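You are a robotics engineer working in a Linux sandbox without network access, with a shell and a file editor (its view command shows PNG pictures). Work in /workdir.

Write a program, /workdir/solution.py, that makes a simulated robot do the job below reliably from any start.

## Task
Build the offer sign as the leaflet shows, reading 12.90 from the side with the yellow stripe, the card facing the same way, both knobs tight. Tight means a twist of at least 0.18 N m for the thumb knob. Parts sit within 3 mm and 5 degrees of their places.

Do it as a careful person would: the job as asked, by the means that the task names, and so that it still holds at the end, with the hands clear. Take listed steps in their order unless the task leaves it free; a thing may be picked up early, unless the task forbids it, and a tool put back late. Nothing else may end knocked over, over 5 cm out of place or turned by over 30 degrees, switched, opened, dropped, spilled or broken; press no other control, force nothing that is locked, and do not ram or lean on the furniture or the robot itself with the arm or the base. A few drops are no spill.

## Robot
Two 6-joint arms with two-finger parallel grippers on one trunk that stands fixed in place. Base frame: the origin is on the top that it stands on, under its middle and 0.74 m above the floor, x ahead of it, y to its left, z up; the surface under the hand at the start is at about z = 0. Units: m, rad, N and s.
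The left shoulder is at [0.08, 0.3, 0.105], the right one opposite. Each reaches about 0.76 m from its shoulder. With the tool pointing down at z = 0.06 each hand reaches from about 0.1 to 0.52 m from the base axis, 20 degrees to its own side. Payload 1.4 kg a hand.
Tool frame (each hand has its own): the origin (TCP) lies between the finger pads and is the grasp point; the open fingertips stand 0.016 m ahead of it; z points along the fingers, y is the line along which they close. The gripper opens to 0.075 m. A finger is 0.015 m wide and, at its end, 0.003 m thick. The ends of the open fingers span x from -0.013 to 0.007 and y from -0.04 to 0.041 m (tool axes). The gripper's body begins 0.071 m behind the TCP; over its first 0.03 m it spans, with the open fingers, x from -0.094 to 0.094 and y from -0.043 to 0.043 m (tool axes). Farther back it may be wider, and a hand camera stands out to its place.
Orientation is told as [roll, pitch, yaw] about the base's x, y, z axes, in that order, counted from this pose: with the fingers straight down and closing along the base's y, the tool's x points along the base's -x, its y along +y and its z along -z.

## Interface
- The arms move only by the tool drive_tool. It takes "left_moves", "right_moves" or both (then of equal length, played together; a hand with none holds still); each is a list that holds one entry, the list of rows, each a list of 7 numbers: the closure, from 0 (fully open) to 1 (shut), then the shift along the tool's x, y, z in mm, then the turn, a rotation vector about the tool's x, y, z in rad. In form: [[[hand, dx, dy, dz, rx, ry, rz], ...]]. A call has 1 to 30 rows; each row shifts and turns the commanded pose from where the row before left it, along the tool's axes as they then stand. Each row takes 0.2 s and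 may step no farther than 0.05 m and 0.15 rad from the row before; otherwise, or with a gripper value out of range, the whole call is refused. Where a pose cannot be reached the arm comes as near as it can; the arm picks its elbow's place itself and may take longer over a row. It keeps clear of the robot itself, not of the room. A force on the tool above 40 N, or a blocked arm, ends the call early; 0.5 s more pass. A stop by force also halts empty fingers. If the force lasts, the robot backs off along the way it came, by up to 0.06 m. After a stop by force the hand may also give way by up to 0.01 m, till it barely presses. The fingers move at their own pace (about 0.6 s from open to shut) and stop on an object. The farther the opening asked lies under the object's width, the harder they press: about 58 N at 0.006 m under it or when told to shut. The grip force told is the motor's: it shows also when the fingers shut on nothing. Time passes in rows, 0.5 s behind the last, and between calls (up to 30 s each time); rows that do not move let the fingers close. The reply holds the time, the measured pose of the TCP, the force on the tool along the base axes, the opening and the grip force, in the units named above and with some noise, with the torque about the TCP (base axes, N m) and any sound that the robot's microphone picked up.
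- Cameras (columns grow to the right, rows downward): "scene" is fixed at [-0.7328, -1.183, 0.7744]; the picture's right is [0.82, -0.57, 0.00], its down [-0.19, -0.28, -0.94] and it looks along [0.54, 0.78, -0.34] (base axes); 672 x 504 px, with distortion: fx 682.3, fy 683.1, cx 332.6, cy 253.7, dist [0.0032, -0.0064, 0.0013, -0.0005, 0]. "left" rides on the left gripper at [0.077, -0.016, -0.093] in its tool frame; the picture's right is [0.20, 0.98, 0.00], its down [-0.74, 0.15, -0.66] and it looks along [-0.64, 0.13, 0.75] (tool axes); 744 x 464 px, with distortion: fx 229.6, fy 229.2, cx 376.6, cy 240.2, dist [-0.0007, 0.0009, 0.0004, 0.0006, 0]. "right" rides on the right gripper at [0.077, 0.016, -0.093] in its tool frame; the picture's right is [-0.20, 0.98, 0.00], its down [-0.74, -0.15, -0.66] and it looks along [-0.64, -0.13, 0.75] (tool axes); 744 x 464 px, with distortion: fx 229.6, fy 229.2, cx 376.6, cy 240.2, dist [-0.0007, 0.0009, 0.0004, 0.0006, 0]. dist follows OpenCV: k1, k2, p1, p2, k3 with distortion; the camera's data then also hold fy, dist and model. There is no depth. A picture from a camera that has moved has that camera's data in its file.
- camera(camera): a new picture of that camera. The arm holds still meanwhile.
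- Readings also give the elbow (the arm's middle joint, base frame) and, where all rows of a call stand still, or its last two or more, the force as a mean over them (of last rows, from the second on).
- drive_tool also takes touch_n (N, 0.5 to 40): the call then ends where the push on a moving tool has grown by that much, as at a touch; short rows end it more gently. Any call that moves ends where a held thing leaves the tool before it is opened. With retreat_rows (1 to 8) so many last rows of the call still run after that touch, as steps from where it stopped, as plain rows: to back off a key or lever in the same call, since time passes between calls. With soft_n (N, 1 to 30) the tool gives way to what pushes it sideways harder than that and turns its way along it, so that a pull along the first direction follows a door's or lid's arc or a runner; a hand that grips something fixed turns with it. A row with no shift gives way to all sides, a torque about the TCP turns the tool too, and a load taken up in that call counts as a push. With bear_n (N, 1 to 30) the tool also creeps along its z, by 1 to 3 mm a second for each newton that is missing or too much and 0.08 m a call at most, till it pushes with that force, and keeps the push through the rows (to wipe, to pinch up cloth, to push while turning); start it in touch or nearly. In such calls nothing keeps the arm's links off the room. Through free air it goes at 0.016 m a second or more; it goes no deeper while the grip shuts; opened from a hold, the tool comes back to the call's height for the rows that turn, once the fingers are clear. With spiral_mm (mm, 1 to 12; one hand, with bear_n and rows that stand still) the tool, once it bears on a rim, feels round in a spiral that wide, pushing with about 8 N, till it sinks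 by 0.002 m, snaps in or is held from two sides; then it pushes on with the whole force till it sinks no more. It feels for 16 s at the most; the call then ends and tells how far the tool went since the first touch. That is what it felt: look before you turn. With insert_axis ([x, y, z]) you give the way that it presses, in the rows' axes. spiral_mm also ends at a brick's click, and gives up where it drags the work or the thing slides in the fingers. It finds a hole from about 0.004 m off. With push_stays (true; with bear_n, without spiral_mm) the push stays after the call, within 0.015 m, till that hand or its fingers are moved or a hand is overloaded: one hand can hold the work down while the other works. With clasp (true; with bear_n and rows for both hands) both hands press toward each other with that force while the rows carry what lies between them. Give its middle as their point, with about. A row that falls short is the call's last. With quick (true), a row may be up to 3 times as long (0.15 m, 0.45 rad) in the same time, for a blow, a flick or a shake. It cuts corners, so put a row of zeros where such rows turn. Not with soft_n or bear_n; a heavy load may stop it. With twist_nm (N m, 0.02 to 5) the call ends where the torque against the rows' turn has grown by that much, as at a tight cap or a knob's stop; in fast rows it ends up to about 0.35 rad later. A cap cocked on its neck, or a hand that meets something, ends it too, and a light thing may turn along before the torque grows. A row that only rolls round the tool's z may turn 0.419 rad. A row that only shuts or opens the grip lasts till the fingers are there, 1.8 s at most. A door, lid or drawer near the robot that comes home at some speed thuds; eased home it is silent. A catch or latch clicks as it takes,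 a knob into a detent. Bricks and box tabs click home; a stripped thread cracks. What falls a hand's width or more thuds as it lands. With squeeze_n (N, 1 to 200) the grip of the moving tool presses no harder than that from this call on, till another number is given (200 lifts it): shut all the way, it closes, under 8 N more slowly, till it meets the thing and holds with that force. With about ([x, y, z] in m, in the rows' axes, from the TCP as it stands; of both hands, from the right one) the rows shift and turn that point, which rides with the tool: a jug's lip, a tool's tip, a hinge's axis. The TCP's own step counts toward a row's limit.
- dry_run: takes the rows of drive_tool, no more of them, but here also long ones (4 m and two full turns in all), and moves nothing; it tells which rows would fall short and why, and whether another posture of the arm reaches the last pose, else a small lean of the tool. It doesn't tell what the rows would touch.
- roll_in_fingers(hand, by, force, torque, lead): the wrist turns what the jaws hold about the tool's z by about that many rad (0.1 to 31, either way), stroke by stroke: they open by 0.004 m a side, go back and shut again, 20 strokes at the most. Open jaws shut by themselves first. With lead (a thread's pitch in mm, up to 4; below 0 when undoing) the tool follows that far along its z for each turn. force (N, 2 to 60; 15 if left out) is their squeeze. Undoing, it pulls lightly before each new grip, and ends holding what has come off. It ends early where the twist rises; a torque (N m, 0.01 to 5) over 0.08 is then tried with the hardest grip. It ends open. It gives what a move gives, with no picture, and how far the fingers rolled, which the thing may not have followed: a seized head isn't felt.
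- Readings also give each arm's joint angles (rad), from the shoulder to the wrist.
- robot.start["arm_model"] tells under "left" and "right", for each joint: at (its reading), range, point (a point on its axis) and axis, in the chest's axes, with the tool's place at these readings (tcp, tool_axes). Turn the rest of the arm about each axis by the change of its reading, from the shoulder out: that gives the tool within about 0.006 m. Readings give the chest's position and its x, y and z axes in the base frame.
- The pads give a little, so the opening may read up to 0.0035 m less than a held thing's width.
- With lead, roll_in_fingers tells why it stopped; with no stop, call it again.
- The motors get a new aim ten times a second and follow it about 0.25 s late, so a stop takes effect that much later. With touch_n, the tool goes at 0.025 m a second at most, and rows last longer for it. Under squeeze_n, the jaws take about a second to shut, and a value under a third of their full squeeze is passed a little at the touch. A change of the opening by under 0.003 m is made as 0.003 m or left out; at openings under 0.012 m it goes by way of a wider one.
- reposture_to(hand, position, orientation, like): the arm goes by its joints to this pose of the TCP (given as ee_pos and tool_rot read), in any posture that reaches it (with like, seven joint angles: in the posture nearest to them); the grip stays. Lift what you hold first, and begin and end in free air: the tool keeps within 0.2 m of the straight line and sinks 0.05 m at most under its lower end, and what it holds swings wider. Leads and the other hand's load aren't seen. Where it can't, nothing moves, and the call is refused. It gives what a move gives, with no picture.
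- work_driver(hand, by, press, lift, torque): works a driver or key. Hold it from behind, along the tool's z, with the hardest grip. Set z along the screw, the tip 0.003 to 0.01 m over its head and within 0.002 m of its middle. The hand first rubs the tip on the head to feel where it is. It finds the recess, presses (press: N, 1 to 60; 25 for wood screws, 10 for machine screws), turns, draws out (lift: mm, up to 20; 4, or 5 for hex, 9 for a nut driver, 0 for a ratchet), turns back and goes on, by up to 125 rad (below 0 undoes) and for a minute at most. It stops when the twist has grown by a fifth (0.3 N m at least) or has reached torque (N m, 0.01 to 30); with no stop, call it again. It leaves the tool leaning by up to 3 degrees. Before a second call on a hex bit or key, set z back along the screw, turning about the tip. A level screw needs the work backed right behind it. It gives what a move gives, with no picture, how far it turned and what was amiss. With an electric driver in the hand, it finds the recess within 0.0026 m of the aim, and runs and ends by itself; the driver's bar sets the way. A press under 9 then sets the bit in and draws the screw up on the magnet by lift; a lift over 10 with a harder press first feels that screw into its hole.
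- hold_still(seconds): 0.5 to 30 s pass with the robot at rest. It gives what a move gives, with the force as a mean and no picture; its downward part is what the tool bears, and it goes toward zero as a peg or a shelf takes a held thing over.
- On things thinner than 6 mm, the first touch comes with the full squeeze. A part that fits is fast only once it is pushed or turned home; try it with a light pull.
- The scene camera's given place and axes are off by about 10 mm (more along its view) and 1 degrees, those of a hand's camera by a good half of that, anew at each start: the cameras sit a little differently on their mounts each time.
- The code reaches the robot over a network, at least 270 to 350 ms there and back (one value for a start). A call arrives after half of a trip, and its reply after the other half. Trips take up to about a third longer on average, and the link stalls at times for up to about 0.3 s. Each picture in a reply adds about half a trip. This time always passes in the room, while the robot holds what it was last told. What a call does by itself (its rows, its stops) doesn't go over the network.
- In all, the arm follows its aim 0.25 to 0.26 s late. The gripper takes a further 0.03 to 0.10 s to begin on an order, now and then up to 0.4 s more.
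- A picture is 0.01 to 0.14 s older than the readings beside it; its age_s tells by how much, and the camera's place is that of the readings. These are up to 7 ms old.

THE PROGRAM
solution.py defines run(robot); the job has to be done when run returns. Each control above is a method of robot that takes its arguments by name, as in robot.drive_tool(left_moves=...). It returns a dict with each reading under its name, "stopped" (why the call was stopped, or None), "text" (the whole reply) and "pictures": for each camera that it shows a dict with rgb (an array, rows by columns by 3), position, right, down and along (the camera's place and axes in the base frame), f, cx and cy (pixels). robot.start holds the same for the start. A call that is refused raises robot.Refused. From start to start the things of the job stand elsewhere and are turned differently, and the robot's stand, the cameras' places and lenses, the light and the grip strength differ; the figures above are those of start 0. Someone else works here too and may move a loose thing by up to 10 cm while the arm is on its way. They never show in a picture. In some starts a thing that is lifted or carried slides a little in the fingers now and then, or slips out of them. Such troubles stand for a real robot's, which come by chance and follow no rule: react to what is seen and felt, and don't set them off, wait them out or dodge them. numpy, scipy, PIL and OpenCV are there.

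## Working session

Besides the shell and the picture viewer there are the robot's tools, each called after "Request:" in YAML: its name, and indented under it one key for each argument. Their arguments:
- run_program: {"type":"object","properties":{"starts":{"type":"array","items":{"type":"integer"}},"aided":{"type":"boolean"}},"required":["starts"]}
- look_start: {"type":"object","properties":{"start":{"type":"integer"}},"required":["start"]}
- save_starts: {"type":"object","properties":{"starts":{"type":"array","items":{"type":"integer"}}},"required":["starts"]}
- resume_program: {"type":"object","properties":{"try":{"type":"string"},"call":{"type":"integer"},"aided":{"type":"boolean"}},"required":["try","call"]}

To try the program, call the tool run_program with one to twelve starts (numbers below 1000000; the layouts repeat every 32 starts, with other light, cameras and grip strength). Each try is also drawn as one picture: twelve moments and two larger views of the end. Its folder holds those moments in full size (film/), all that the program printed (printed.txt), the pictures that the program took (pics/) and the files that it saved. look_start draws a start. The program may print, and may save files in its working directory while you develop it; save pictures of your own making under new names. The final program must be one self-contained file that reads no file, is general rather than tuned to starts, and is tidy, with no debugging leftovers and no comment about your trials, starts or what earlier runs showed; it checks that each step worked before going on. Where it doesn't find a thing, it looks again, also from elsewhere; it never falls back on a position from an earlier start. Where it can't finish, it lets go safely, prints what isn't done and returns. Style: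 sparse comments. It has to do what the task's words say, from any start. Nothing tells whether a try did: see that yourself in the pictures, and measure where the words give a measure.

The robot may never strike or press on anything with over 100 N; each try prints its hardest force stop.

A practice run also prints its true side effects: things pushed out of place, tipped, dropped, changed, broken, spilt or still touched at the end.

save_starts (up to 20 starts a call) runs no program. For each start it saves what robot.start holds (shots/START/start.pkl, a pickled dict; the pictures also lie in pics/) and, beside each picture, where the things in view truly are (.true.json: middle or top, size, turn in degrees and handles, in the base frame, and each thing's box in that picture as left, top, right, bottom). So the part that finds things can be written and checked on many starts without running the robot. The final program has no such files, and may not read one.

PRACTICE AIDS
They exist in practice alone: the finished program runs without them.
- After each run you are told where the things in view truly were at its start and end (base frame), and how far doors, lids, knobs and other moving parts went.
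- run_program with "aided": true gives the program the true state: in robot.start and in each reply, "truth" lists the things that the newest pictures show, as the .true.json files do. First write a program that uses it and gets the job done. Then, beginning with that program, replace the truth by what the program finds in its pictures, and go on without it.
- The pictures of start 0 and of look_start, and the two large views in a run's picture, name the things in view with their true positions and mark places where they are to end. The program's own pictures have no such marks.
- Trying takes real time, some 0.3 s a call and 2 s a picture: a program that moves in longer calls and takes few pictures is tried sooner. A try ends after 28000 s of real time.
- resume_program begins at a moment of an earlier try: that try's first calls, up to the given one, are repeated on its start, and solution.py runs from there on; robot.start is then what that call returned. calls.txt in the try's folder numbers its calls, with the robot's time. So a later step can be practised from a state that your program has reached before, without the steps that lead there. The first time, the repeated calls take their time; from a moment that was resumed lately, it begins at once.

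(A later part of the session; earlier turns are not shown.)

```bash
cd /workdir && cat src/n_seats.py src/p_knobs.py src/q_rake.py src/r_job.py
```

```text
# ---------------------------------------------------------------- where the parts go

TILE_PLACES = dict(zip(PRICE, np.array([-63.5, -30, -3.5, 23.5, 60.5]) * MM))
FEET = {POST: 0.014, TILE_RAIL: 0.04, CARD_RAIL: 0.094, CARD: 0.105, TOP_RAIL: 0.162, KNOB: 0.179}
FEET.update(dict.fromkeys(TILES.values(), 0.048))
SHOULDER, STUD_TOP, KNOB_HOME = 0.162, 0.184, 0.184


def place(shape, x=0, yaw=0):
    """A part's place in the frame of the base."""
    return frame((x, 0, FEET[shape] + (shape.size[2] - BASE.size[2]) / 2), rot(2, yaw))


def rises(*heights):
    return np.outer(heights, EZ)


def post_seats(base, x):
    return [Seat(base, place(POST, x, yaw), rises(0.03, 0.015, 0)) for yaw in np.arange(4) * QUARTER]


def rail_seats(base, shape, drops):
    heights = np.r_[STUD_TOP + np.array([0.007, -0.007]), SHOULDER - np.arange(0.007, 0.2, 0.025)]
    heights -= FEET[shape]
    return [Seat(base, place(shape, 0, yaw), rises(*heights[heights > drop + 0.004], drop), 25 * drop)
            for yaw in (0, np.pi) for drop in drops]


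def tile_seats(rail, mark):
    """A tile comes down clear of its inner neighbour and closes up to it; the outer ones push the row together."""
    shape, x = TILES[mark], TILE_PLACES[mark]
    clear, push = 0.0045 * np.sign(x) * (mark != "."), -0.0015 * np.sign(x) * (mark in "10")
    path = [(clear, 0, 0.056), (clear, 0, 0.01), (push, 0, 0.01), (push / 2, 0, 0)]
    return [Seat(rail, inv(place(TILE_RAIL)) @ place(shape, x), path)]


def card_seats(rail):
    return [Seat(rail, inv(place(CARD_RAIL)) @ place(CARD), rises(0.014, 0))]


def knob_seats(base, x):
    return [Seat(base, place(KNOB, x, yaw), rises(0.012, 0)) for yaw in np.arange(12) * np.pi / 6]


def holder_seats(holder, shape):
    return [Seat(holder, frame(spot, rot(2, yaw)), rises(0.03, 0.015, 0)) for spot in IN_HOLDER.get(shape, ())
            for yaw in np.arange(0, 4, 1 if shape is POST else 2) * QUARTER]
# ---------------------------------------------------------------- turning the knobs

KNOB_GAP, LIGHT_GRIP, TIGHT = 0.04, 8, 0.32
SINKING = np.array([0.5, 0.5, 0.6, 0, 0, 0]) * 1e-3


class Turner(Handler):
    """Runs a knob down with a grip that slips when it seats, then twists it tight by the wrist's torque."""

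    def stroke_for(self, knob):
        """The arm, its grasp and the yaws of the longest clockwise stroke about the knob."""
        boxes, yaws, strokes = self.obstacles([knob]), np.arange(0, -4 * np.pi, -0.1), []
        for arm, tilt in itertools.product(self.arms, np.arange(-0.8, 0.81, 0.1)):
            grasp = frame(0.004 * EZ, rot(1, tilt) @ DOWN) @ frame(-0.009 * EZ)
            q = arm.solve(frame(pos(knob.T), rot(2, yaws)) @ grasp)
            free = within_limits(q, 0.08)
            free[free] = self.clearance(arm, q[free], KNOB_GAP, boxes, working=True, alone=True) > TIGHTEST
            runs = np.split(np.arange(len(yaws)), np.flatnonzero(np.diff(free)) + 1)
            strokes += [(0.1 * len(run) - abs(tilt), arm, grasp, yaws[run]) for run in runs if free[run].sum() > 6]
        if not strokes:
            raise Failure("a knob is out of reach for turning")
        return max(strokes, key=lambda stroke: stroke[0])[1:]

    def twist(self, arm, knob, step):
        """Turn on about the knob in small steps, giving the wrist's torque about the upright after each."""
        start, centre = arm.tool(), frame(pos(knob.T))
        for k in itertools.count(1):
            goals = self.drive.reach(arm, [centre @ frame(R=rot(2, -step * k)) @ inv(centre) @ start])
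            self.drive.follow(arm, goals, push=1e-9)
            arm.goal = goals[-1]
            yield self.drive.reply[arm.name + "_wrist_torque"][2]

    def twists_tight(self, arm, knob, idle, room):
        """Twist the firmly held knob for as long as it resists; whether it took the torque wanted."""
        last = 0
        for k, torque in zip(range(int(room / 0.04)), self.twist(arm, knob, 0.04)):
            note("twist", torque - idle, None)
            if min(torque - idle, last + 0.05) > TIGHT:
                return True
            if k >= 3 and torque - idle < 0.08:
                break
            last = torque - idle
        return False

    def tighten(self, knob):
        (arm, grasp, yaws), drive = self.stroke_for(knob), self.drive
        note("stroke " + arm.name, [yaws[0], yaws[-1], grasp[2, 0]], knob)
        self.park(self.other(arm))
        drive.grip(arm, KNOB_GAP)
        knob.T = frame(pos(knob.T), rot(2, yaws[0]))
        self.approach(arm, knob, grasp)
        idle, tight = np.median(list(itertools.islice(self.twist(arm, knob, 0.04), 6))[2:]), False
        note("idle", idle, None)

        def tools(angles):
            return frame(pos(knob.T), rot(2, angles)) @ grasp

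        drive.line(arm, tools(yaws[0]))
        for turns in np.arange(0, 11, (yaws[0] - yaws[-1]) / 2 / np.pi):
            self.loosen(knob, knob.scatter(SINKING))
            note("turn %.1f" % turns, self.look(arm)[knob], knob)
            drive.settle(arm, tools(yaws[0]), 0.009 * EZ[None], 0.0012, tries=2)
            firm = turns > 4 or knob.T[2, 3] < KNOB_HOME + 0.001
            drive.grip(arm, 0, 200 if firm else LIGHT_GRIP)
            if arm.gap < 0.02:
                drive.grip(arm, KNOB_GAP)
                self.withdraw(arm, knob)
                raise Astray(knob)
            tight = firm and self.twists_tight(arm, knob, idle, min(yaws[0] - yaws[-1], 0.8))
            if tight:
                break
            goals = drive.reach(arm, tools(yaws[2 * firm:]))
            drive.follow(arm, goals, np.array([drive.lead(arm, q, -3 * EZ, TIP) for q in goals]), squeeze_n=LIGHT_GRIP)
            drive.grip(arm, KNOB_GAP)
            drive.follow(arm, drive.reach(arm, tools(yaws[::-1])))
        drive.grip(arm, KNOB_GAP)
        self.withdraw(arm, knob)
        self.loosen(knob, knob.scatter(SINKING))
        note("turned", self.look(arm)[knob], knob)
        if not tight or knob.T[2, 3] > KNOB_HOME + 0.003:
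            raise Trouble("the knob does not tighten")
# ---------------------------------------------------------------- drawing far things nearer

class Raker(Turner):
    """Draws a thing that lies too far away to be grasped over the table, with the shut fingers on top of it."""

    def rake_strokes(self, arm, thing, low):
        """Possible strokes: cost, arm, the tool's poses, and the things that get pushed along."""
        fixed, boxes = self.obstacles(low), self.obstacles([thing])
        swing, pitch, roll = grid(np.arange(-0.6, 0.61, 0.15), np.arange(0.4, 1, 0.08), [-1.6, 0, 1.6]).T
        offsets = [0, -0.2, 0.2, -0.35, 0.35] if thing in self.rails else [0]
        for offset, veer, length in grid(offsets, [0, -0.3, 0.3, -0.6, 0.6], [0.05, 0.11]):
            spot = apply(thing.T, offset * thing.shape.size * EX) * [1, 1, 2]
            bearing = np.arctan2(*(spot - arm.home)[1::-1])
            pull = -length * rot(2, bearing + veer)[:, 0]
            swept = apply(shifted(thing.T, np.outer(np.linspace(0.2, 1, 9), pull)), thing.shape.rim)
            turns = rot(2, bearing + swing) @ rot(1, -pitch) @ rot(2, roll) @ DOWN
            stages = np.array([0.025 * EZ, 0 * EZ, pull / 2, pull, pull + 0.03 * EZ])[:, None]
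            poses = frame(spot - 0.005 * unit(pull) + 0.002 * EZ + stages - turns @ TIP, turns)
            q = arm.solve(poses)
            room = 1.0 * (within_limits(q).all(0) & (gaps_to_boxes(swept, 0, fixed).min() > 0.015))
            for stage, around in zip(q, [boxes] * 2 + [fixed] * 3):
                left = room > 0.008
                room[left] = np.minimum(room[left], self.clearance(arm, stage[left], 0, around, working=True, alone=True))
            pushed = [each for each in low if each is not thing and gaps_to_boxes(swept, 0, each.boxes()).min() < 0.01]
            costs = (pitch + abs(swing) / 2 + 2 * ramp(room, 0.025, 0.008) + ramp(q[1, :, 2] - ELBOW_BEND, 0.7, 0.2)
                     + 3 * norm(spot - arm.home) - 2 * abs(offset) + abs(veer) + len(pushed) - 15 * length)
            for k in np.flatnonzero(room > 0.008):
                yield costs[k], arm, poses[:, k], pushed

    def best_stroke(self, thing):
        low = [each for each in self.loose_things() if each in (thing, *self.rails, *self.knobs)]
        strokes = [stroke for arm in self.arms if thing.T[2, 3] < 0.016 for stroke in self.rake_strokes(arm, thing, low)]
        return min(strokes, key=lambda stroke: stroke[0], default=None)

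    def rake(self, thing, stroke):
        """Gives the things that have been moved."""
        cost, arm, poses, pushed = stroke
        note("rake " + arm.name, [cost, poses[0, 2, 2], norm(pos(poses[3]) - pos(poses[1])), len(pushed)], thing)
        pull, poses, drive = pos(poses[3]) - pos(poses[1]), inv(thing.T) @ poses, self.drive
        self.park(self.other(arm))
        drive.grip(arm, 0, LIGHT_GRIP)
        self.go(arm, self.stand_off(arm, thing.T @ poses[0], 0.05))
        self.check_table(arm, thing)
        self.go(arm, arm.solve(thing.T @ poses[0]))
        self.check_table(arm, thing)
        poses = thing.T @ poses
        drive.line(arm, poses[1], push=0)
        note("landed", r1(apply(inv(thing.T) @ arm.tool(), TIP)), thing)
        for T in poses[[1, 3]]:
            drive.line(arm, T, 0.003, drive.lead(arm, arm.solve(T), -4 * EZ, TIP))
            note("dragged", r1(apply(inv(thing.T) @ arm.tool(), TIP)), thing)
        drive.line(arm, shifted(arm.tool(), 0.03 * EZ), push=0)
        for each in (thing, *pushed):
            self.put(each, shifted(each.T, pull))
        return [thing, *pushed]
# ---------------------------------------------------------------- the job

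class Builder(Raker):
    """Takes the leaflet's steps in their order, and sorts out what goes wrong on the way."""

    def sits(self, thing, seats):
        """Whether a thing lies in one of the seats. Tiles have play along their groove until the row is full."""
        if thing.T is None or thing.arm:
            return False
        errors = np.array([between(np.eye(4), inv(seat.place()) @ thing.T) for seat in seats])
        if thing.shape is KNOB:
            errors[:, 2], errors[:, 5] = np.maximum(errors[:, 2], 0), 0
        if thing in self.tiles:
            errors[:, 0] /= 2
        return ((abs(errors[:, :3]).max(1) < 0.003) & (norm(errors[:, 3:]) < 0.08)).any()

    def relocate(self, things, guesses):
        """Find things that have been moved, missed or dropped."""
        first, was, arm = things[0], things[0].pose(), things[0].arm
        if arm:
            arm.held = None
            self.put(first, was)
            self.drive.line(arm, shifted(arm.tool(), -0.015 * arm.tool()[:3, 2]))
        self.find_again(things, guesses)
        if first.T is None:
            return
        if norm(pos(first.T) - pos(was)) < 0.006:
            self.trusted.add(first)
        if first.name[-1] in PRICE:
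            self.unread.add(first)
        elif arm and first.T[2, 3] < 0.03:
            self.turn_over(first)
        note("found", None, first)

    def seat_for(self, arm, seats):
        """The seat that suits the way a thing now lies in the fingers; None if none does."""
        costs = [seat.cost + self.hold_costs(arm, arm.held, seat.poses())[0] for seat in seats]
        return seats[np.argmin(costs)] if min(costs, default=np.inf) < np.inf else None

    def put_away(self, arm):
        """Set the held thing down where it rests safely: in the holder if it came from there, else on the table."""
        thing = arm.held
        self.park(self.other(arm))
        seat = self.seat_for(arm, [seat for seat in holder_seats(self.holder, thing.shape)
                                   if all(norm(pos(seat.place()) - pos(each.T)) > 0.02 for each in self.stowed)])
        if seat:
            self.insert(arm, seat)
            self.stowed.append(thing)
            return
        for turns in (rests_of(thing.shape)[:1], rests_of(thing.shape)[:, None] @ HALF_TURNS):
            spots = self.free_spots(thing, turns)
            costs = self.hold_costs(arm, thing, lifted(spots))[:, 0] + 3 * norm(pos(spots) - pos(thing.pose()))
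            if costs.min(initial=np.inf) < np.inf:
                return self.set_down(arm, Seat(self.base, inv(self.base.T) @ spots[costs.argmin()], final=False))
        raise Failure(f"there is no place to set the {thing.name} down")

    def carry(self, thing, plan, seats):
        """Bring a thing that has just been lifted to its seat; if it won't go in, set it down again."""
        arm, seat = plan.arm, plan.seat
        for _ in range(4):
            try:
                return self.insert(arm, seat) if seat.final else self.set_down(arm, seat)
            except Trouble as trouble:
                note("trouble: %s" % trouble, None, thing)
                if isinstance(trouble, Astray) or not arm.held:
                    raise
            self.back_out(arm, seat)
            self.loosen(thing, thing.scatter(IN_HAND, TIP))
            self.look_with_both(arm, thing)
            self.park(self.other(arm))
            seat = self.seat_for(arm, seats)
            if seat is None:
                break
        self.put_away(arm)

    def install(self, thing, seats, only_nearer=False):
        self.trusted, lost = set(), []
        places = [seat.place() for seat in seats[:1] + holder_seats(self.holder, thing.shape)[::4]]
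        for _ in range(14):
            try:
                if lost:
                    self.relocate(lost, places if lost[0] is thing else [])
                    lost = []
                if thing.T is None:
                    raise Failure(f"the {thing.name} is nowhere to be seen")
                if thing.arm:
                    self.put_away(thing.arm)
                if thing in self.unread and self.read_again(thing):
                    self.unread.remove(thing)
                if only_nearer and self.in_reach_later(thing):
                    return
                if self.sits(thing, seats):
                    if thing.shape is KNOB:
                        self.tighten(thing)
                    return self.built.add(thing)
                plan = self.plan(thing, seats, by_table=only_nearer or thing in self.unread)
                note("plan", None if plan is None else [plan.cost, plan.arm.side, plan.seat.final, plan.seat.path[-1, 2]], thing)
                if plan:
                    self.fetch(thing, plan)
                    self.carry(thing, plan, seats)
                    self.pictures = self.pictures[-1:]
                elif stroke := self.best_stroke(thing):
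                    lost = self.rake(thing, stroke)
                else:
                    raise OutOfReach(f"the {thing.name} is out of reach")
            except Trouble as trouble:
                note("trouble: %s" % trouble, None, thing)
                lost = [trouble.thing] if isinstance(trouble, Astray) else lost
        raise Failure(f"the {thing.name} could not be fitted")

    def in_reach_later(self, thing):
        """Whether a thing could still be grasped with the sign in the way."""
        poses = {part: self.base.T @ place(part.shape) for part in (self.card, *self.rails)}
        poses.update({post: self.base.T @ place(POST, x * MM) for post, x in zip(self.posts, (-SPAN, SPAN))})
        now = {part: part.T for part in poses}
        for part in poses.keys() - {thing}:
            part.T = poses[part]
        cost = min(self.hold_costs(arm, thing, lifted(thing.T)).min() for arm in self.arms)
        for part in now:
            part.T = now[part]
        return cost < np.inf

    def gather(self):
        """Bring nearer beforehand what the growing sign would put out of reach."""
        for thing in (*self.rails, *self.knobs):
            seats = knob_seats(self.base, SPAN * MM) if thing in self.knobs else rail_seats(self.base, thing.shape, [0])
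            with suppress(OutOfReach):
                self.install(thing, seats, only_nearer=True)

    def fit_rail(self, rail, drops):
        self.install(rail, rail_seats(self.base, rail.shape, drops))
        if rail.T[:3, 0] @ self.base.T[:3, 0] < 0:
            rail.T = rail.T @ frame(R=rot(2, np.pi))

    def fit_pair(self, things, seats_at):
        """Fit two like parts at the sign's two ends, each at the end that it is nearer to."""
        for thing, x in zip(sorted(things, key=lambda thing: pos(thing.T) @ self.base.T[:3, 0]), (-SPAN * MM, SPAN * MM)):
            self.install(thing, seats_at(self.base, x))

    def fit_tiles(self):
        tiles = {tile.name[-1]: tile for tile in self.tiles}
        for again in (False, True):
            for mark in ".2910":
                if again:
                    self.read_again(tiles[mark])
                self.install(tiles[mark], tile_seats(self.rails[0], mark))

    def find_parts(self):
        self.survey()
        missing = [thing.name for thing in self.things if thing.T is None and thing not in (self.leaflet, *self.tiles)]
        if missing:
            raise Failure("not to be seen: " + ", ".join(missing))
        self.read_tiles()

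    def steps(self):
        tile_rail, card_rail, top_rail = self.rails
        return [("finding the parts", self.find_parts),
                ("drawing far parts nearer", self.gather),
                ("the posts", partial(self.fit_pair, self.posts, post_seats)),
                ("the tile rail", partial(self.fit_rail, tile_rail, (0, 0.01, 0.02, 0.035, 0.06))),
                ("the price", self.fit_tiles),
                ("the card rail", partial(self.fit_rail, card_rail, (0, 0.015))),
                ("the card", lambda: self.install(self.card, card_seats(card_rail))),
                ("the top rail", partial(self.fit_rail, top_rail, (0,))),
                ("the knobs", partial(self.fit_pair, self.knobs, knob_seats))]

    def clear_hands(self):
        for arm in sorted(self.arms, key=lambda arm: arm.held is None):
            if arm.held:
                self.put_away(arm)
            self.park(arm)
```

```bash
cd /workdir && cat src/j1_survey.py src/j2_read.py
```

```text
# ---------------------------------------------------------------- looking the table over

# Postures of the left arm, high and close to its shoulder, for use before anything is known.
FIRST_LOOKS = np.array([[0.35, -0.55, 1.5, 1.43, 0.2, -1.8], [-0.1, -0.5, 1.5, 1.43, 0.5, -1.85],
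                        [-0.6, -0.3, 1.25, 1.44, -0.12, 1.6], [0, -0.4, 1.45, 1.43, -0.5, 1.6],
                        [0.45, -0.55, 1.5, 1.43, -0.5, 1.6], [1.2, -0.5, 1.63, 1.3, -0.59, 1.58]])
BENCH = block((-0.62, 0.53), (-0.27, 0.47), (-1, 1))
IN_HOLDER = {CARD: [(0, 0.024, 0.031)], POST: [(-0.03, -0.02, 0.079), (0.03, -0.02, 0.079)]}


class Surveyor(Planner):
    """Moves the cameras about to find the parts and to calibrate the arms on them."""

    def __init__(self, robot):
        super().__init__()
        self.drive, self.pictures = Driver(robot, self.arms), []
        self.holder, self.leaflet = self.add("holder", HOLDER), self.add("leaflet", LEAFLET)
        self.card, self.posts = self.add("card", CARD), [self.add("post", POST) for _ in range(2)]
        self.rails = [self.add("tile rail", TILE_RAIL), self.add("card rail", CARD_RAIL), self.add("top rail", TOP_RAIL)]
        self.tiles = [self.add("tile", TILES["2"]) for _ in TILES]
        self.knobs = [self.add("knob", KNOB) for _ in range(2)]
        self.stowed = [*self.posts, self.card]

    def go(self, arm, q):
        self.drive.travel(arm, self.route(arm, q))

    def visit(self, arm, q):
        """Go to a viewpoint; one that can't be got to is not offered again."""
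        try:
            self.go(arm, q)
        except Astray:
            raise
        except Trouble:
            self.pools[arm] = self.pools[arm][norm(self.pools[arm] - q) > 0.4]
            return False
        return True

    def park(self, arm):
        if abs(arm.q - mirrored(arm, PARK)).max() > 0.06:
            self.go(arm, mirrored(arm, PARK))
        if arm.closure and not arm.held:
            self.drive.grip(arm, FULL_GAP)

    def snap(self, arm):
        self.pictures = self.pictures[-35:] + [self.drive.picture(arm)]
        return self.pictures[-1]

    def look(self, arm, things=None):
        return self.take_in(self.snap(arm), things)

    def on_bench(self, points):
        T, half = BENCH
        return (abs(apply(inv(self.base.T @ T), points.reshape(-1, 3))) < half).all(1).reshape(points.shape[:-1])

    def vacant(self, points):
        return self.on_bench(points) & (gaps_to_boxes(points, 0, self.boxes()) > 0.004)

    def first_looks(self):
        for arm in self.arms:
            self.drive.rise(arm)
            self.park(arm)
        for arm in self.arms:
            for q in mirrored(arm, FIRST_LOOKS):
                self.go(arm, q)
                self.snap(arm)
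            blurred = copy.copy(self.pictures[-1])
            blurred.rgb = np.median([picture.rgb for picture in self.pictures[-len(FIRST_LOOKS):]], 0)
            self.learn_lens(blurred)
            self.windows[arm] = self.pictures[-1]
            self.park(arm)

    def place_base(self):
        T, score, picture = max(((*self.find_base(picture), picture) for picture in self.pictures),
                                key=lambda hit: hit[1])
        if score < 0.55:
            raise Trouble("the base is not to be seen")
        self.put(self.base, frame(pos(T) * [1, 1, 0] + 0.018 * EZ, rot(2, yaw_of(T))), [0.03, 0.03, 0, 0, 0, 0.1])
        calibration = Calibration(self, self.base)
        for each in sorted(self.pictures, key=lambda each: each is not picture):
            calibration.add(each)
        return calibration

    def calibrate(self, arm, calibration):
        """Look at the base from several sides."""
        points = apply(self.base.T, grid([-0.13, -0.06, 0, 0.06, 0.13], [-0.048, 0.048], [0]))
        used, found = [], 0

        def merit(shown, rays, q):
            middle = rays.mean(1)
            fresh = np.prod([ramp(norm(q - other), 0.3, 1.8) for other in used], 0)
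            return shown.mean(1) ** 2 * ramp(norm(middle), 0.8, 0.25) * ramp(unit(middle)[:, 2], 0.2, 0.6) * fresh

        while found < 3 and len(used) < 6:
            used.append(self.viewpoint(arm, points, merit, [self.base])[0])
            found += self.visit(arm, used[-1]) and calibration.add(self.snap(arm))
        self.park(arm)

    def cover(self, centre, radius, times, use):
        """Take and use pictures till every spot of the bench within radius has shown well, so many times."""
        steps = np.arange(-radius, radius, min(radius / 4, 0.055))
        points = np.c_[centre[:2] + grid(steps, steps), np.full(len(steps) ** 2, 0.015)]
        points = points[self.vacant(points) & (norm(points[:, :2] - centre[:2]) < radius)
                        & (np.minimum(*(norm(points - arm.home) for arm in self.arms)) < 0.8)]

        def quality(shown, rays):
            return shown * ramp(norm(rays), 0.7, 0.35) * ramp(unit(rays)[..., 2], 0.25, 0.55)

        def covered(picture):
            return quality(in_sight(picture, points, self.boxes()), pos(picture.pose()) - points)

        def merit(shown, rays, q):
            fresh = np.prod([ramp(norm(q - old.q), 0.1, 0.8) for old in self.pictures if old.arm is arm], 0)
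            return 3 * fresh * np.clip(wanted, 0, quality(shown, rays)).mean(1)

        wanted = np.full(len(points), times) - sum(map(covered, self.pictures))
        for arm in sorted(self.arms, key=lambda arm: norm(arm.home - centre)):
            for _ in range(9):
                q, worth = self.viewpoint(arm, points, merit)
                if worth < 0.1:
                    break
                if self.visit(arm, q):
                    use(self.snap(arm))
                    wanted = wanted - covered(self.pictures[-1])
            self.park(arm)

    def assign(self, things, shapes, pictures, centre, radius, turns=UPRIGHT):
        """Give the things that are not placed yet the best of the hits for these shapes."""
        missing, hits = [thing for thing in things if thing.T is None], []

        def fits_in(shape, T):
            return self.vacant(apply(T, grid(np.linspace(-0.4, 0.4, 9), [0], [0]) * shape.size)).all()

        for shape in shapes if missing else ():
            missing[0].shape = shape
            for T, score in self.hunt(shape, pictures, self.vacant, centre, radius, turns, len(missing) + 5):
                if score > 0.4 and fits_in(shape, T):
                    T = self.sharpen(shape, T, pictures)
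                    hits.append((score * self.support(missing[0], T, pictures) * (0.95 + 0.05 * T[2, 2]), T, shape))
        for score, T, shape in sorted(hits, key=lambda hit: -hit[0]):
            if score > 0.38 and missing and fits_in(shape, T):
                note("hit %s %s" % (things[0].name, np.round(pos(T), 3)), score, None)
                missing[0].shape = shape
                self.settle_on(missing.pop(0), T, pictures)

    def best_hit(self, thing, groups, pictures):
        """The score and pose of the best match among groups of rough poses."""
        views, hits = [self.open_view(picture) for picture in pictures], []
        for poses in groups:
            T, score = self.polish(thing.shape, poses, pictures, views)
            T = self.sharpen(thing.shape, T, pictures)
            hits.append((score * self.support(thing, T, pictures), T, poses))
        note(thing.name, [hit[0] for hit in hits], None)
        return max(hits, key=lambda hit: hit[0])

    def place_leaflet(self, pictures):
        spots = grid(np.arange(-0.3, 0.5, 0.025), np.arange(0.2, 0.42, 0.025), [-0.018])
        poses = self.base.T @ frame(spots) @ LEAFLET.resting(LEAFLET_LEAN)
        score, T, _ = self.best_hit(self.leaflet, np.array_split(poses, 6), pictures)
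        if score > 0.15:
            self.settle_on(self.leaflet, T, pictures, [0.004, 0.004, 0.002, 0.005, 0.005, 0.02])

    def green_seen(self, T, pictures):
        """How much of the green picture on its front a card at T shows."""
        spots, total = apply(T, CARD.badge[1][:, :3]) - 0.001 * T[:3, 1], 0
        for picture in pictures:
            camera = picture.pose()
            facing = ramp(unit(pos(camera) - pos(T)) @ -T[:3, 1], 0.1, 0.4)
            green = picture.tint(GREEN, picture.pixels(apply(inv(camera), spots)))
            total += facing * (in_sight(picture, spots, self.boxes([self.card])) * (green - 0.2)).mean()
        return total

    def fill_holder(self, pictures):
        """Place what still stands in the holder; the card tells which way round that is."""
        turns = frame(R=rot(2, np.array([0, np.pi])))
        groups = [way @ frame(IN_HOLDER[CARD][0]) @ turns for way in self.holder.T @ turns]
        poses = self.best_hit(self.card, groups, pictures)[2]
        self.holder.T = poses[0] @ inv(frame(IN_HOLDER[CARD][0]))
        note("green", [self.green_seen(T, pictures) for T in poses], None)
        self.settle_on(self.card, max(poses, key=lambda T: self.green_seen(T, pictures)), pictures, STANDING)
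        for post, place in zip(self.posts, IN_HOLDER[POST]):
            if post in self.stowed:
                self.settle_on(post, self.holder.T @ frame(place), pictures, STANDING)

    def find_all(self, pictures):
        centre = pos(self.base.T @ BENCH[0])
        if self.leaflet.T is None:
            self.place_leaflet(pictures)
        self.assign([self.holder], [HOLDER], pictures, centre, 0.65)
        if self.holder.T is not None and self.card.T is None:
            self.fill_holder(pictures)
        for rail in self.rails:
            self.assign([rail], [rail.shape], pictures, centre, 0.65)
        self.assign(self.tiles, [TILES[mark] for mark in ".19"], pictures, centre, 0.65)
        self.assign(self.knobs, [KNOB], pictures, centre, 0.65)

    def survey(self):
        self.first_looks()
        calibration = self.place_base()
        self.pictures = []
        for arm in self.arms:
            self.calibrate(arm, calibration)
        self.cover(pos(self.base.T @ BENCH[0]), 0.7, 3, calibration.add)
        self.pin(self.base)
        self.find_all(self.pictures)
        for times in (4, 6):
            if len(self.known()) < len(self.things):
                self.cover(pos(self.base.T @ BENCH[0]), 0.7, times, self.take_in)
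                self.find_all(self.pictures)
        self.unseen = UNSEEN[1:] if self.leaflet.T is None else []

    def turn_over(self, thing):
        """Give a thing that has tumbled the half turn that shows most of its edges."""
        def evidence(T):
            self.put(thing, T, FOUND)
            total = 0
            for picture in self.nearest_views(T, self.pictures, 4):
                count = len(Outline(picture, thing.shape, T, self.boxes([thing])).points)
                total += count * ((self.track(picture, thing, need=np.inf) or 0.45) - 0.45 + 0.02 * T[2, 2])
            return total

        self.settle_on(thing, max(thing.T @ frame(R=HALF_TURNS), key=evidence), self.pictures)

    def find_again(self, things, guesses=()):
        """Look for things that are no longer where they were: at the poses guessed for the first, nearby, everywhere."""
        first, centre = things[0], pos(things[0].pose())
        stowed = self.stowed if first is self.holder else []
        for arm in sorted(self.arms, key=lambda arm: norm(pos(arm.tool()) - centre), reverse=True):
            self.park(arm)
        for thing in [*things, *stowed]:
            thing.T = None
        heights = [0.05] + [pos(T)[2] + first.shape.size[2] / 2 for T in guesses] + [0.165] * len(stowed)
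        self.unseen = self.unseen + [(inv(self.base.T) @ frame(centre * [1, 1, 0]), np.r_[0.2, 0.2, max(heights) - 0.01])]
        self.pictures = []
        try:
            for radius, times in ((0.17, 2.5), (0.17, 5), (0.35, 3), (0.8, 3)):
                self.cover(centre, radius, times, self.take_in)
                share, T = max(((self.support(first, T, self.pictures, STANDING), T) for T in guesses if first.T is None),
                               key=lambda hit: hit[0], default=(0, None))
                note("guess", share, None)
                for thing in things[int(share > 0.7):]:
                    self.assign([thing], [thing.shape], self.pictures, centre, radius, rests_of(thing.shape))
                if first.T is None and share > 0.55:
                    self.settle_on(first, T, self.pictures, STANDING)
                if all(thing.T is not None for thing in things):
                    break
            if stowed and first.T is not None:
                self.fill_holder(self.pictures)
        finally:
            self.unseen.pop()
# ---------------------------------------------------------------- reading the tiles

def oval(x, z, half_width, half_height):
    return rot(2, np.arange(17) * np.pi / 8)[:, :2, 0] * (half_width, half_height) + (x, z)


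# The pen strokes of the figures, in mm from the middle of a tile's face.
STROKES = {"1": [[(-6, 8), (0.5, 12), (0.5, -11)], [(-7, -11), (8, -11)]],
           "2": [[(-6.5, 6.5), (-5, 10), (0, 11.5), (4.5, 10), (6.2, 6), (4.5, 2), (-4, -5.5), (-6.8, -11), (7.5, -11)]],
           "3": [[(-6.5, 7), (-4.5, 10.5), (0, 11.5), (4.5, 10), (6, 6), (4, 2), (-1.5, 0.5), (4, -1), (6.7, -5.5),
                  (5, -10), (0, -11.7), (-5, -10.2), (-7, -6.5)]],
           "9": [oval(-0.3, 4.3, 6.3, 7), [(6.5, 4), (6.5, -3), (4.5, -9.5), (0, -11.7), (-4, -10.5), (-6, -7.5)]],
           "0": [oval(0, 0, 6.5, 11.6)], ".": [oval(0, -11, 1, 1)]}
STROKES["6"] = [-np.array(stroke) for stroke in STROKES["9"]]
MARKS, PRICE = "".join(STROKES), "12.90"


@cache
def figure(mark):
    """The ink on a face, a pixel to the mm."""
    ink = np.zeros((47 * 8, 33 * 8), np.uint8)
    lines = [np.int32((np.array(stroke) * [1, -1] + [16.5, 23.5]) * 8) for stroke in STROKES[mark]]
    cv2.polylines(ink, lines, False, 255, 32)
    return cv2.resize(ink, (33, 47), interpolation=cv2.INTER_AREA).astype(np.float32) / 255


def misfits(picture, T, reach, boxes):
    """How much worse than a blank each mark fits the front of a tile at T, over reach mm to either side."""
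    face = apply(T, grid(range(18, -19, -1), [-7], range(-reach, reach + 1))[:, ::-1] * MM)
    ray = apply(inv(T), pos(picture.pose())) + 0.007 * EY
    u = picture.pixels(apply(inv(picture.pose()), face)).reshape(37, -1, 2)
    steps = np.array([u[18, 1] - u[18, 0], u[19, 0] - u[18, 0]])
    area = abs(np.linalg.det(steps))
    if ray[1] > -0.2 * norm(ray) or area < 0.14 or in_sight(picture, face[::7], boxes).mean() < 0.93:
        return np.zeros(len(MARKS))
    r, g, _ = cv2.split(picture.sample(u))
    ink = (r - g) / np.median(r)
    ink = (ink - ink.mean()).ravel()
    blur = np.exp(-0.5 * (norm(grid(range(-8, 9), range(-8, 9))[:, ::-1] @ steps) / 0.85) ** 2).reshape(17, 17)
    costs = []
    for mark in MARKS:
        model = cv2.filter2D(figure(mark), -1, blur / blur.sum())[:, 13 - reach:20 + reach]
        models = np.lib.stride_tricks.sliding_window_view(model, u.shape[:2]).reshape(-1, ink.size)
        models = models - models.mean(1, keepdims=True)
        depth = np.clip(models @ ink / (norm(models) ** 2 + 1e-6), 0.25, 0.8)
        costs.append(((ink - depth[:, None] * models) ** 2).mean(1).min())
    return 10 * min(area, 0.6) * np.log((np.array(costs) + 2e-4) / ((ink ** 2).mean() + 2e-4))


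class Reader(Surveyor):
    """Tells the tiles apart, and their fronts from their backs."""

    def facings(self, tile, upright=True):
        """The poses that look the same as a tile's own but for the print."""
        turns = rot(2, np.arange(0, 4, 1 if tile.shape is TILES["."] else 2) * QUARTER)
        return tile.T @ frame(R=turns if upright else np.concatenate([turns, turns @ rot(1, np.pi)]))

    def doubts(self, tile, poses):
        reach, boxes = (5 if tile.shape is TILES["."] else 12), self.boxes([tile])
        return np.array([sum(misfits(picture, T, reach, boxes) for picture in self.pictures) for T in poses])

    def look_at_fronts(self, poses, used):
        """Take a picture of as many of these tiles' fronts as can be; False if none can be shown."""
        points, fronts = apply(poses, -0.007 * EY), -poses[:, :3, 1]

        def merit(shown, rays, q):
            area = (unit(rays) * fronts).sum(-1) * (0.23 / np.maximum(norm(rays), 0.15)) ** 2
            fresh = np.prod([ramp(norm(q - other), 0.1, 0.6) for other in used], 0)
            return fresh * (shown * ramp(area, 0.12, 0.6)).sum(1)

        (q, worth), arm = max(((self.viewpoint(arm, points + 0.003 * fronts, merit), arm) for arm in self.arms),
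                              key=lambda option: option[0][1])
        if worth > 0.1:
            used.append(q)
            self.park(self.other(arm))
            if self.visit(arm, q):
                self.look(arm)
        return worth > 0.1

    def read_tiles(self):
        """Give each tile its mark and turn it the right way round, with closer looks where needed."""
        tiles, used = [tile for tile in self.tiles if tile.T is not None], []
        while True:
            poses = [self.facings(tile) for tile in tiles]
            doubts = [self.doubts(tile, ways) + 4 * ((tile.shape is TILES["."]) != (np.array([*MARKS]) == "."))
                      for tile, ways in zip(tiles, poses)]
            costs = np.array([doubt.min(0) for doubt in doubts])
            pairs, sure, unread = list(zip(*linear_sum_assignment(costs))), {}, []
            for i, k in pairs:
                rival = costs + 1e3 * np.outer(np.arange(len(tiles)) == i, np.arange(len(MARKS)) == k)
                lead = rival[linear_sum_assignment(rival)].sum() - costs[linear_sum_assignment(costs)].sum()
                sure[MARKS[k]] = min(lead, np.diff(np.sort(doubts[i][:, k]))[0])
                if min(sure[MARKS[k]], -costs[i, k]) < 3:
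                    unread += list(poses[i][doubts[i].min(1) < 2.5])
            done = all(min(sure[MARKS[k]], -costs[i, k]) >= 3 for i, k in pairs if MARKS[k] in PRICE)
            note("read " + " ".join("%s:%.1f" % x for x in sure.items()), len(unread), None)
            if done or not unread or len(used) >= 10 or not self.look_at_fronts(np.array(unread), used):
                break
        if min(sure.get(mark, 0) for mark in PRICE) < 1.5:
            raise Failure("the tiles can't all be read")
        for i, k in pairs:
            tiles[i].name, tiles[i].shape = "tile " + MARKS[k], TILES[MARKS[k]]
            self.settle_on(tiles[i], poses[i][doubts[i][:, k].argmin()], self.pictures)

    def read_again(self, tile):
        """Turn a tile that has been moved the right way round; False if its print can't be seen."""
        used, k = [], MARKS.index(tile.name[-1])
        while True:
            poses = self.facings(tile, upright=False)
            doubts = self.doubts(tile, poses)[:, k] - 1.5 * poses[:, 2, 2]
            sure = doubts.min() < -3 and np.diff(np.sort(doubts))[0] > 2
            if sure or len(used) >= 4 or not self.look_at_fronts(poses[doubts <= max(doubts.min(), 2.5)], used):
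                tile.T = poses[doubts.argmin()]
                return sure
```

```bash
cd /workdir && cat dev/common.py dev/r_all.py dev/off.py tools/errs.py tools/build.py tools/ed.py tools/v.py; ls runs | tail -12; ls runs/025* | head -30; nproc; free -g
```

```text
import pickle, time, io, os, sys, traceback
NAMES={'sign base':'base','post holder':'holder','sign post':'post','offer card':'card','thumb knob':'knob','offer sign leaflet':'leaflet'}
def tname(n): return NAMES.get(n,'tile' if n.endswith('tile') else n)
class Rec:
    """counts calls, keeps the truth"""
    def __init__(self, robot):
        self._r=robot; self.start=robot.start; self.Refused=robot.Refused; self.n=0; self.log=[]; self.truth={}; self.last=robot.start
        self._t(robot.start)
    def _t(self,r):
        for t in r.get('truth') or []:
            for k in [k for k,o in self.truth.items() if k[0]==t['name'] and (t['name'] not in('sign post','thumb knob') or np.linalg.norm(np.subtract(o['centre'],t['centre']))<0.02)]: del self.truth[k]
            self.truth[(t['name'],tuple(t['centre']))]=t
        if r.get('truth') is not None: self.now=r['truth']
    def __getattr__(self,n):
        f=getattr(self._r,n)
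        def g(**kw):
            try: r=f(**kw)
            except self.Refused as e:
                print('REFUSED',n,e);raise
            self.n+=1;self._t(r)
            if n!='camera': self.last=r
            if r.get('stopped'): print('STOP',self.n,r['stopped'])
            odd=[l for l in r.get('text','').split('\n') if any(w in l for w in('reach','sound','hear','short','clear of'))]
            if odd: print('ODD',self.n,odd)
            return r
        return g
def shapes():
    out={k:v for k,v in globals().items() if isinstance(v,Shape)};out.update({'T'+k:v for k,v in TILES.items()});return out
class Pk(pickle.Pickler):
    def persistent_id(self,o):
        if isinstance(o,Shape): return ('shape',[k for k,v in shapes().items() if v is o][0])
        if isinstance(o,Rec): return ('robot',0)
        if isinstance(o,type) and globals().get(o.__name__) is o and o.__module__==Shape.__module__: return ('cls',o.__name__)
        return None
class Upk(pickle.Unpickler):
    robot=None
    def persistent_load(self,p): return shapes()[p[1]] if p[0]=='shape' else globals()[p[1]] if p[0]=='cls' else self.robot
def dump(job,name,keep=None):
    j=copy.copy(job);j.pools={}
    def slim(p):
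        p=copy.copy(p)
        for k in('colours','free','window'): p.__dict__.pop(k,None)
        return p
    j.pictures=[slim(p) for p in (job.pictures if keep is None else job.pictures[-keep:])];j.windows={a:slim(p) for a,p in job.windows.items()}
    j.truth=list(job.drive.robot.truth.values());j.call=job.drive.robot.n
    with open(name,'wb') as f: Pk(f).dump(j)
def restore(name,robot=None):
    u=Upk(open(name,'rb'));u.robot=robot;j=u.load();j.pools={a:posture_pool(a) for a in j.arms}
    if robot is not None: robot.n=j.call;j.drive.take(robot.start)
    return j
def tpose(t): return frame(t['centre'],rot(2,np.radians(t['yaw'])))
def same(x,t):
    n=tname(t['name'])
    return x.name==n or n=='tile' and len(x.name)==6 and x.name[:5]=='tile '
def compare(job,truth):
    tb=[t for t in truth if t['name']=='sign base'][0];G=tpose(tb)@inv(job.base.T);out=[]
    for t in truth:
        c=[x for x in job.things if same(x,t)]
        if not c: continue
        c=[x for x in c if x.T is not None]
        if not c: out.append((t['name'],None));continue
        x=min(c,key=lambda x:norm(pos(G@x.pose())-t['centre']));P=G@x.pose()
        out.append((t['name'],(pos(P)-t['centre'])/MM,np.degrees(wrap(yaw_of(P)-np.radians(t['yaw']))),x))
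    return out
def faults(job,truth):
    bad=[]
    for n,e,*r in compare(job,truth):
        if e is None or norm(e)>(4 if 'leaf' not in n else 45): bad.append((n,None if e is None else np.round(e).tolist()))
        elif tname(n)=='tile' and len(r[1].name)==6 and MARK[n.split()[1]] in PRICE and (r[1].name[-1]!=MARK[n.split()[1]] or abs(r[0])>12): bad.append((n,r[1].name,round(r[0])))
        elif tname(n)=='card' and abs(r[0])>12: bad.append((n,round(r[0])))
    return bad
JOB=[None];TILT=[0];LOG=[None]
def say(*a):
    if LOG[0] is None: LOG[0]=open('log.txt','w')
    print(*a,file=LOG[0],flush=True)
def r1(v,k=1000): return np.round(np.asarray(v,float)*k,1).tolist()
def truth_of(job,thing):
    """true pose (yaw only) in the belief's frame, from the newest reply that listed it"""
    rob=job.drive.robot;tr=list(rob.truth.values());tb=[t for t in tr if t['name']=='sign base']
    if not tb: return None
    G=job.base.T@inv(tpose(tb[0]));P=thing.pose()
    c=[t for t in getattr(rob,'now',[]) if same(thing,t)]
    if not c: return None
    t=min(c,key=lambda t:norm(pos(G@tpose(t))-pos(P)));T=G@tpose(t);TILT[0]=t.get('tilt')
    return T if norm(pos(T)-pos(P))<0.05 else None
def note(what,val,thing):
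    job=JOB[0]
    if job is None: return print(what,val)
    s='%4d %s %s'%(job.drive.robot.n,what,np.round(val,4) if val is not None else None)
    if thing is not None and thing.T is not None:
        B=inv(job.base.T);P=B@thing.pose();T=truth_of(job,thing)
        s+=' %s bel %s tilt %s yaw %.1f'%(thing.name,r1(pos(P)+[0,0,.018]),r1(P[:2,2]),np.degrees(yaw_of(P)))
        if T is not None: s+=' err %s %.1f t%s'%(r1(pos(P)-pos(B@T)),np.degrees(wrap(yaw_of(P)-yaw_of(B@T),QUARTER)),TILT[0])
    say(s)
def resume(path,robot,cls):
    robot=Rec(robot);job=restore(path,robot);job.__class__=cls;JOB[0]=job
    for t in job.truth: robot.truth[(t['name'],tuple(t['centre']))]=t
    return robot,job
def fix_gauge(job):
    job.correct(np.eye(len(job.cov))[job.base.slots],1e10*np.eye(6),np.zeros(6))
MARK=dict(one='1',two='2',nine='9',zero='0',three='3',six='6',point='.')
def true_tiles(job):
    tr=list(job.drive.robot.truth.values());G=job.base.T@inv(tpose([t for t in tr if t['name']=='sign base'][0]));out={}
    for t in tr:
        if tname(t['name'])=='tile':
            m=MARK[t['name'].split()[1]];T=G@tpose(t);x=min(job.tiles,key=lambda x:norm(pos(x.T)-pos(T)));x.shape=TILES[m];job.put(x,T);out[m]=x
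    return out
def install(job,thing,seats):
    for _ in range(4):
        plan=job.plan(thing,seats);arm,seat=plan.arm,plan.seat;t=seat.poses()[-1]@plan.grasp
        say('PLAN',thing.name,arm.name,round(plan.cost,2),'w',plan.width,'final',seat.final,'tilt',int(np.degrees(np.arccos(-t[2,2]))*np.sign(t[2,0]+1e-9)),r1(apply(plan.grasp,TIP)))
        job.fetch(thing,plan)
        if seat.final:
            job.hover(arm,seat);job.lower(arm,seat);job.release(arm,seat.bearer.T@seat.local);note('watched',job.look(job.other(arm))[thing],thing);return
        job.go(arm,arm.solve(seat.poses()[0]@inv(thing.T)));note('over',job.look(arm)[thing],thing)
        job.drive.line(arm,shifted(seat.poses()[-1],-0.002*EZ)@inv(thing.T),push=0);note('set',None,thing)
        job.release(arm,seat.poses()[-1]);job.put(thing,seat.poses()[-1]);note('again',job.look(arm)[thing],thing)
def drive_steps(job,robot,first=0):
    t0=time.process_time();steps=job.steps()
    try:
        for k,(name,step) in enumerate(steps):
            if k<first: continue
            say('=====',name,'call',robot.n,'cpu',round(time.process_time()-t0),'clock',robot.last.get('clock'))
            step();dump(job,'s%d.pkl'%k,None if k==0 else 3)
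            if k==0: print('BAD',faults(job,list(robot.truth.values())))
        print('DONE')
    except Exception as e:
        print('FAILED in',name,repr(e));say(traceback.format_exc());dump(job,'fail.pkl')
    try: job.clear_hands()
    except Exception as e: print('clear',repr(e));say(traceback.format_exc())
    import resource
    print('cpu',round(time.process_time()-t0),'calls',robot.n,'rss',resource.getrusage(0).ru_maxrss//1024)
def run(robot):
    robot=Rec(robot);job=JOB[0]=Builder(robot);drive_steps(job,robot)
import sys;sys.path.insert(0,'/workdir/tools');sys.path.insert(0,'/workdir/dev')
import build;build.load(['/workdir/dev/common.py'])
from sol import *
import sol,pickle,time,glob
from mont import mont
def draw(p,items,k=1,boxes=[],flip=True):
    im=cv2.resize(np.ascontiguousarray(p.rgb[...,::-1].astype(np.uint8)),None,fx=k,fy=k,interpolation=cv2.INTER_CUBIC)
    for shape,T in items:
        o=Outline(p,shape,T,boxes)
        if not len(o.points): continue
        u,n,J=o.project(T);d,w=o.nearest_edges(u,n,2)
        for ui,di,wi in zip(u,d,w):
            x,y=np.round((ui+.5)*k-.5).astype(int);c=(255,0,0) if wi==0 else (0,255,0) if abs(di)<.8 else (255,0,255)
            if k>1: cv2.circle(im,(int(x),int(y)),1,c,-1)
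            else: im[y:y+2,x:x+2]=c
    return im[::-1,::-1].copy() if flip else im
def cmap(p):
    pal=np.array([(255,0,0),(255,255,255),(0,0,255),(0,255,255),(0,255,0),(0,100,200),(0,0,0)],np.float32)
    return (np.clip(np.moveaxis(p.colours,0,-1).astype(np.float32).clip(0,40)/40@pal,0,255)*(.3+.7*p.free[...,None])).astype(np.uint8)[::-1,::-1].copy()
def crop(p,point,size=60,k=5,items=[],gamma=1):
    u=p.pixels(apply(inv(p.pose()),point));im=draw(p,items,k,flip=False)
    im=cv2.getRectSubPix(im,(size*k,size*k),tuple(((u+.5)*k).tolist()))[::-1,::-1].copy()
    return (255*(im/255.)**gamma).astype(np.uint8)
def latest(s,name='survey.pkl'): return sorted(glob.glob(f'/workdir/runs/*_start{s}/{name}'))[-1]
def lines(p,items,k,point,size):
    """zoomed crop with thin model edges"""
    u0=p.pixels(apply(inv(p.pose()),point));M=np.array([[k,0,size*k/2-k*u0[0]],[0,k,size*k/2-k*u0[1]]])
    im=cv2.warpAffine(np.ascontiguousarray(p.rgb[...,::-1]),M,(size*k,size*k),flags=cv2.INTER_CUBIC)
    for shape,T in items:
        o=Outline(p,shape,T,[])
        if len(o.points):
            for u in o.project(T)[0]: cv2.circle(im,tuple(np.round((M@np.r_[u,1])*4).astype(int).tolist()),5,(0,255,0) if shape is not BASE else (255,0,255),-1,cv2.LINE_AA,2)
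    return im[::-1,::-1].copy()
def sheet(ims,n,name='a'):
    ims=list(ims)
    while len(ims)%n: ims.append(ims[0]*0)
    cv2.imwrite(f'/workdir/view/{name}.png',np.vstack([np.hstack(ims[k:k+n]) for k in range(0,len(ims),n)]))
SH={'base':BASE,'holder':HOLDER,'card':CARD,'post':POST,'knob':KNOB,'tile rail':TILE_RAIL,'card rail':CARD_RAIL,'top rail':TOP_RAIL,'leaflet':LEAFLET}
def true_items(job):
    G=job.base.T@inv(tpose([t for t in job.truth if t['name']=='sign base'][0]));out=[]
    for t in job.truth:
        n=tname(t['name']);T=G@tpose(t)
        if n=='tile': out.append((TILES[MARK[t['name'].split()[1]]],T))
        elif n=='leaflet': out.append((LEAFLET,T@frame((0,-0.0295,0),LEAFLET_LEAN)))
        elif n in SH: out.append((SH[n],T))
    return out
sol.Dev=sol.Reader
import json
def load_pic(job,d,n,gap=0.075):
    arm=job.arms[n.endswith('right')];s=json.load(open(f'/workdir/runs/{d}/pics/{n}.json'));s['rgb']=cv2.imread(f'/workdir/runs/{d}/pics/{n}.png')[...,::-1].copy()
    arm.q=joint_angles(shifted(camera_told(s)@job.drive.tool_from_camera[arm],-arm.home));arm.gap=gap;arm.way=np.zeros(6)
    return Picture(arm,job.arms,s)
import os
def pic_names(d):
    """call number -> picture name"""
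    calls=[int(l.split()[0]) for l in open(f'/workdir/runs/{d}/calls.txt') if l.split() and l.split()[0].isdigit() and l.split()[-1]=='camera']
    pics=sorted([f[:-4] for f in os.listdir(f'/workdir/runs/{d}/pics') if f.endswith('png') and not f.startswith('000')],key=lambda f:int(f.split('_')[0]))
    return dict(zip(calls,pics[-len(calls):]))
def raw(d,call): 
    return cv2.imread(f'/workdir/runs/{d}/pics/{pic_names(d)[call]}.png')[::-1,::-1].copy()
import re,sys,glob,numpy as np
lim=float(sys.argv[2]) if len(sys.argv)>2 else 3
for f in sorted(glob.glob(f'runs/{sys.argv[1]}_start*/log.txt')):
    print('##',f);last=-99;n=0
    for l in open(f):
        m=re.match(r'\s*(\d+) (\w+).* err \[(.*?)\] (\S+) t',l)
        if not m or 'knob' in l and len(sys.argv)<4: continue
        e=np.array(eval(m[3]));c=int(m[1])
        if np.linalg.norm(e)>lim and m[2] in('both','lifted','over','at'):
            n=n+1 if c-last<30 else 0;last=c
            if n<4: print(re.sub(r' tilt \[.*?\] yaw \S+','',l.rstrip())[:130])
import glob,sys,os
def source(extra=()):
    return '\n\n'.join(open(f).read().rstrip('\n')+'\n' for f in sorted(glob.glob('/workdir/src/[a-z]*.py'))+list(extra))
def load(extra=()):
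    """build the library as module 'sol'"""
    os.makedirs('/tmp/b',exist_ok=True);p='/tmp/b/sol%d.py'%os.getpid();open(p,'w').write(source(extra))
    import importlib.util
    sp=importlib.util.spec_from_file_location('sol',p);m=importlib.util.module_from_spec(sp);sys.modules['sol']=m;sp.loader.exec_module(m)
    import numpy as np;np.set_printoptions(precision=4,suppress=True,linewidth=170)
    return m
if __name__=='__main__':
    open('/workdir/solution.py','w').write(source(sys.argv[1:]))
def _p(p): return p if '/' in p else __import__('glob').glob('/workdir/src/'+p+'*.py')[0]
def sub(p,a,b,new):
    p=_p(p);s=open(p).read();assert s.count(a)==1,(p,a,s.count(a));i=s.index(a);j=s.index(b,i+1) if b else len(s);open(p,'w').write(s[:i]+new+s[j:])
def rep(p,a,b,n=1):
    p=_p(p);s=open(p).read();assert s.count(a)==n,(p,a,s.count(a));open(p,'w').write(s.replace(a,b))
import cv2,sys,numpy as np
d=sys.argv[1];ims=[cv2.imread(f'/workdir/runs/{d}/pics/{n}.png')[::-1,::-1] for n in sys.argv[2:]]
while len(ims)%2: ims.append(ims[0]*0)
cv2.imwrite('/workdir/view/a.png',np.vstack([np.hstack(ims[k:k+2]) for k in range(0,len(ims),2)]))
023_start20
023_start30
024_start1
024_start12
025_start1
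025_start10
025_start14
025_start15
025_start17
025_start4
025_start6
025_start7
runs/025_start1:
calls.txt
fail.pkl
film
film.png
log.txt
pics
printed.txt
s0.pkl
s1.pkl
s2.pkl
s3.pkl
s4.pkl
s5.pkl
s6.pkl
s7.pkl
solution.py

runs/025_start10:
calls.txt
fail.pkl
film
film.png
log.txt
pics
printed.txt
s0.pkl
s1.pkl
s2.pkl
s3.pkl
2
               total        used        free      shared  buff/cache   available
Mem:               3           0           3           0           0           3
Swap:              0           0           0
```

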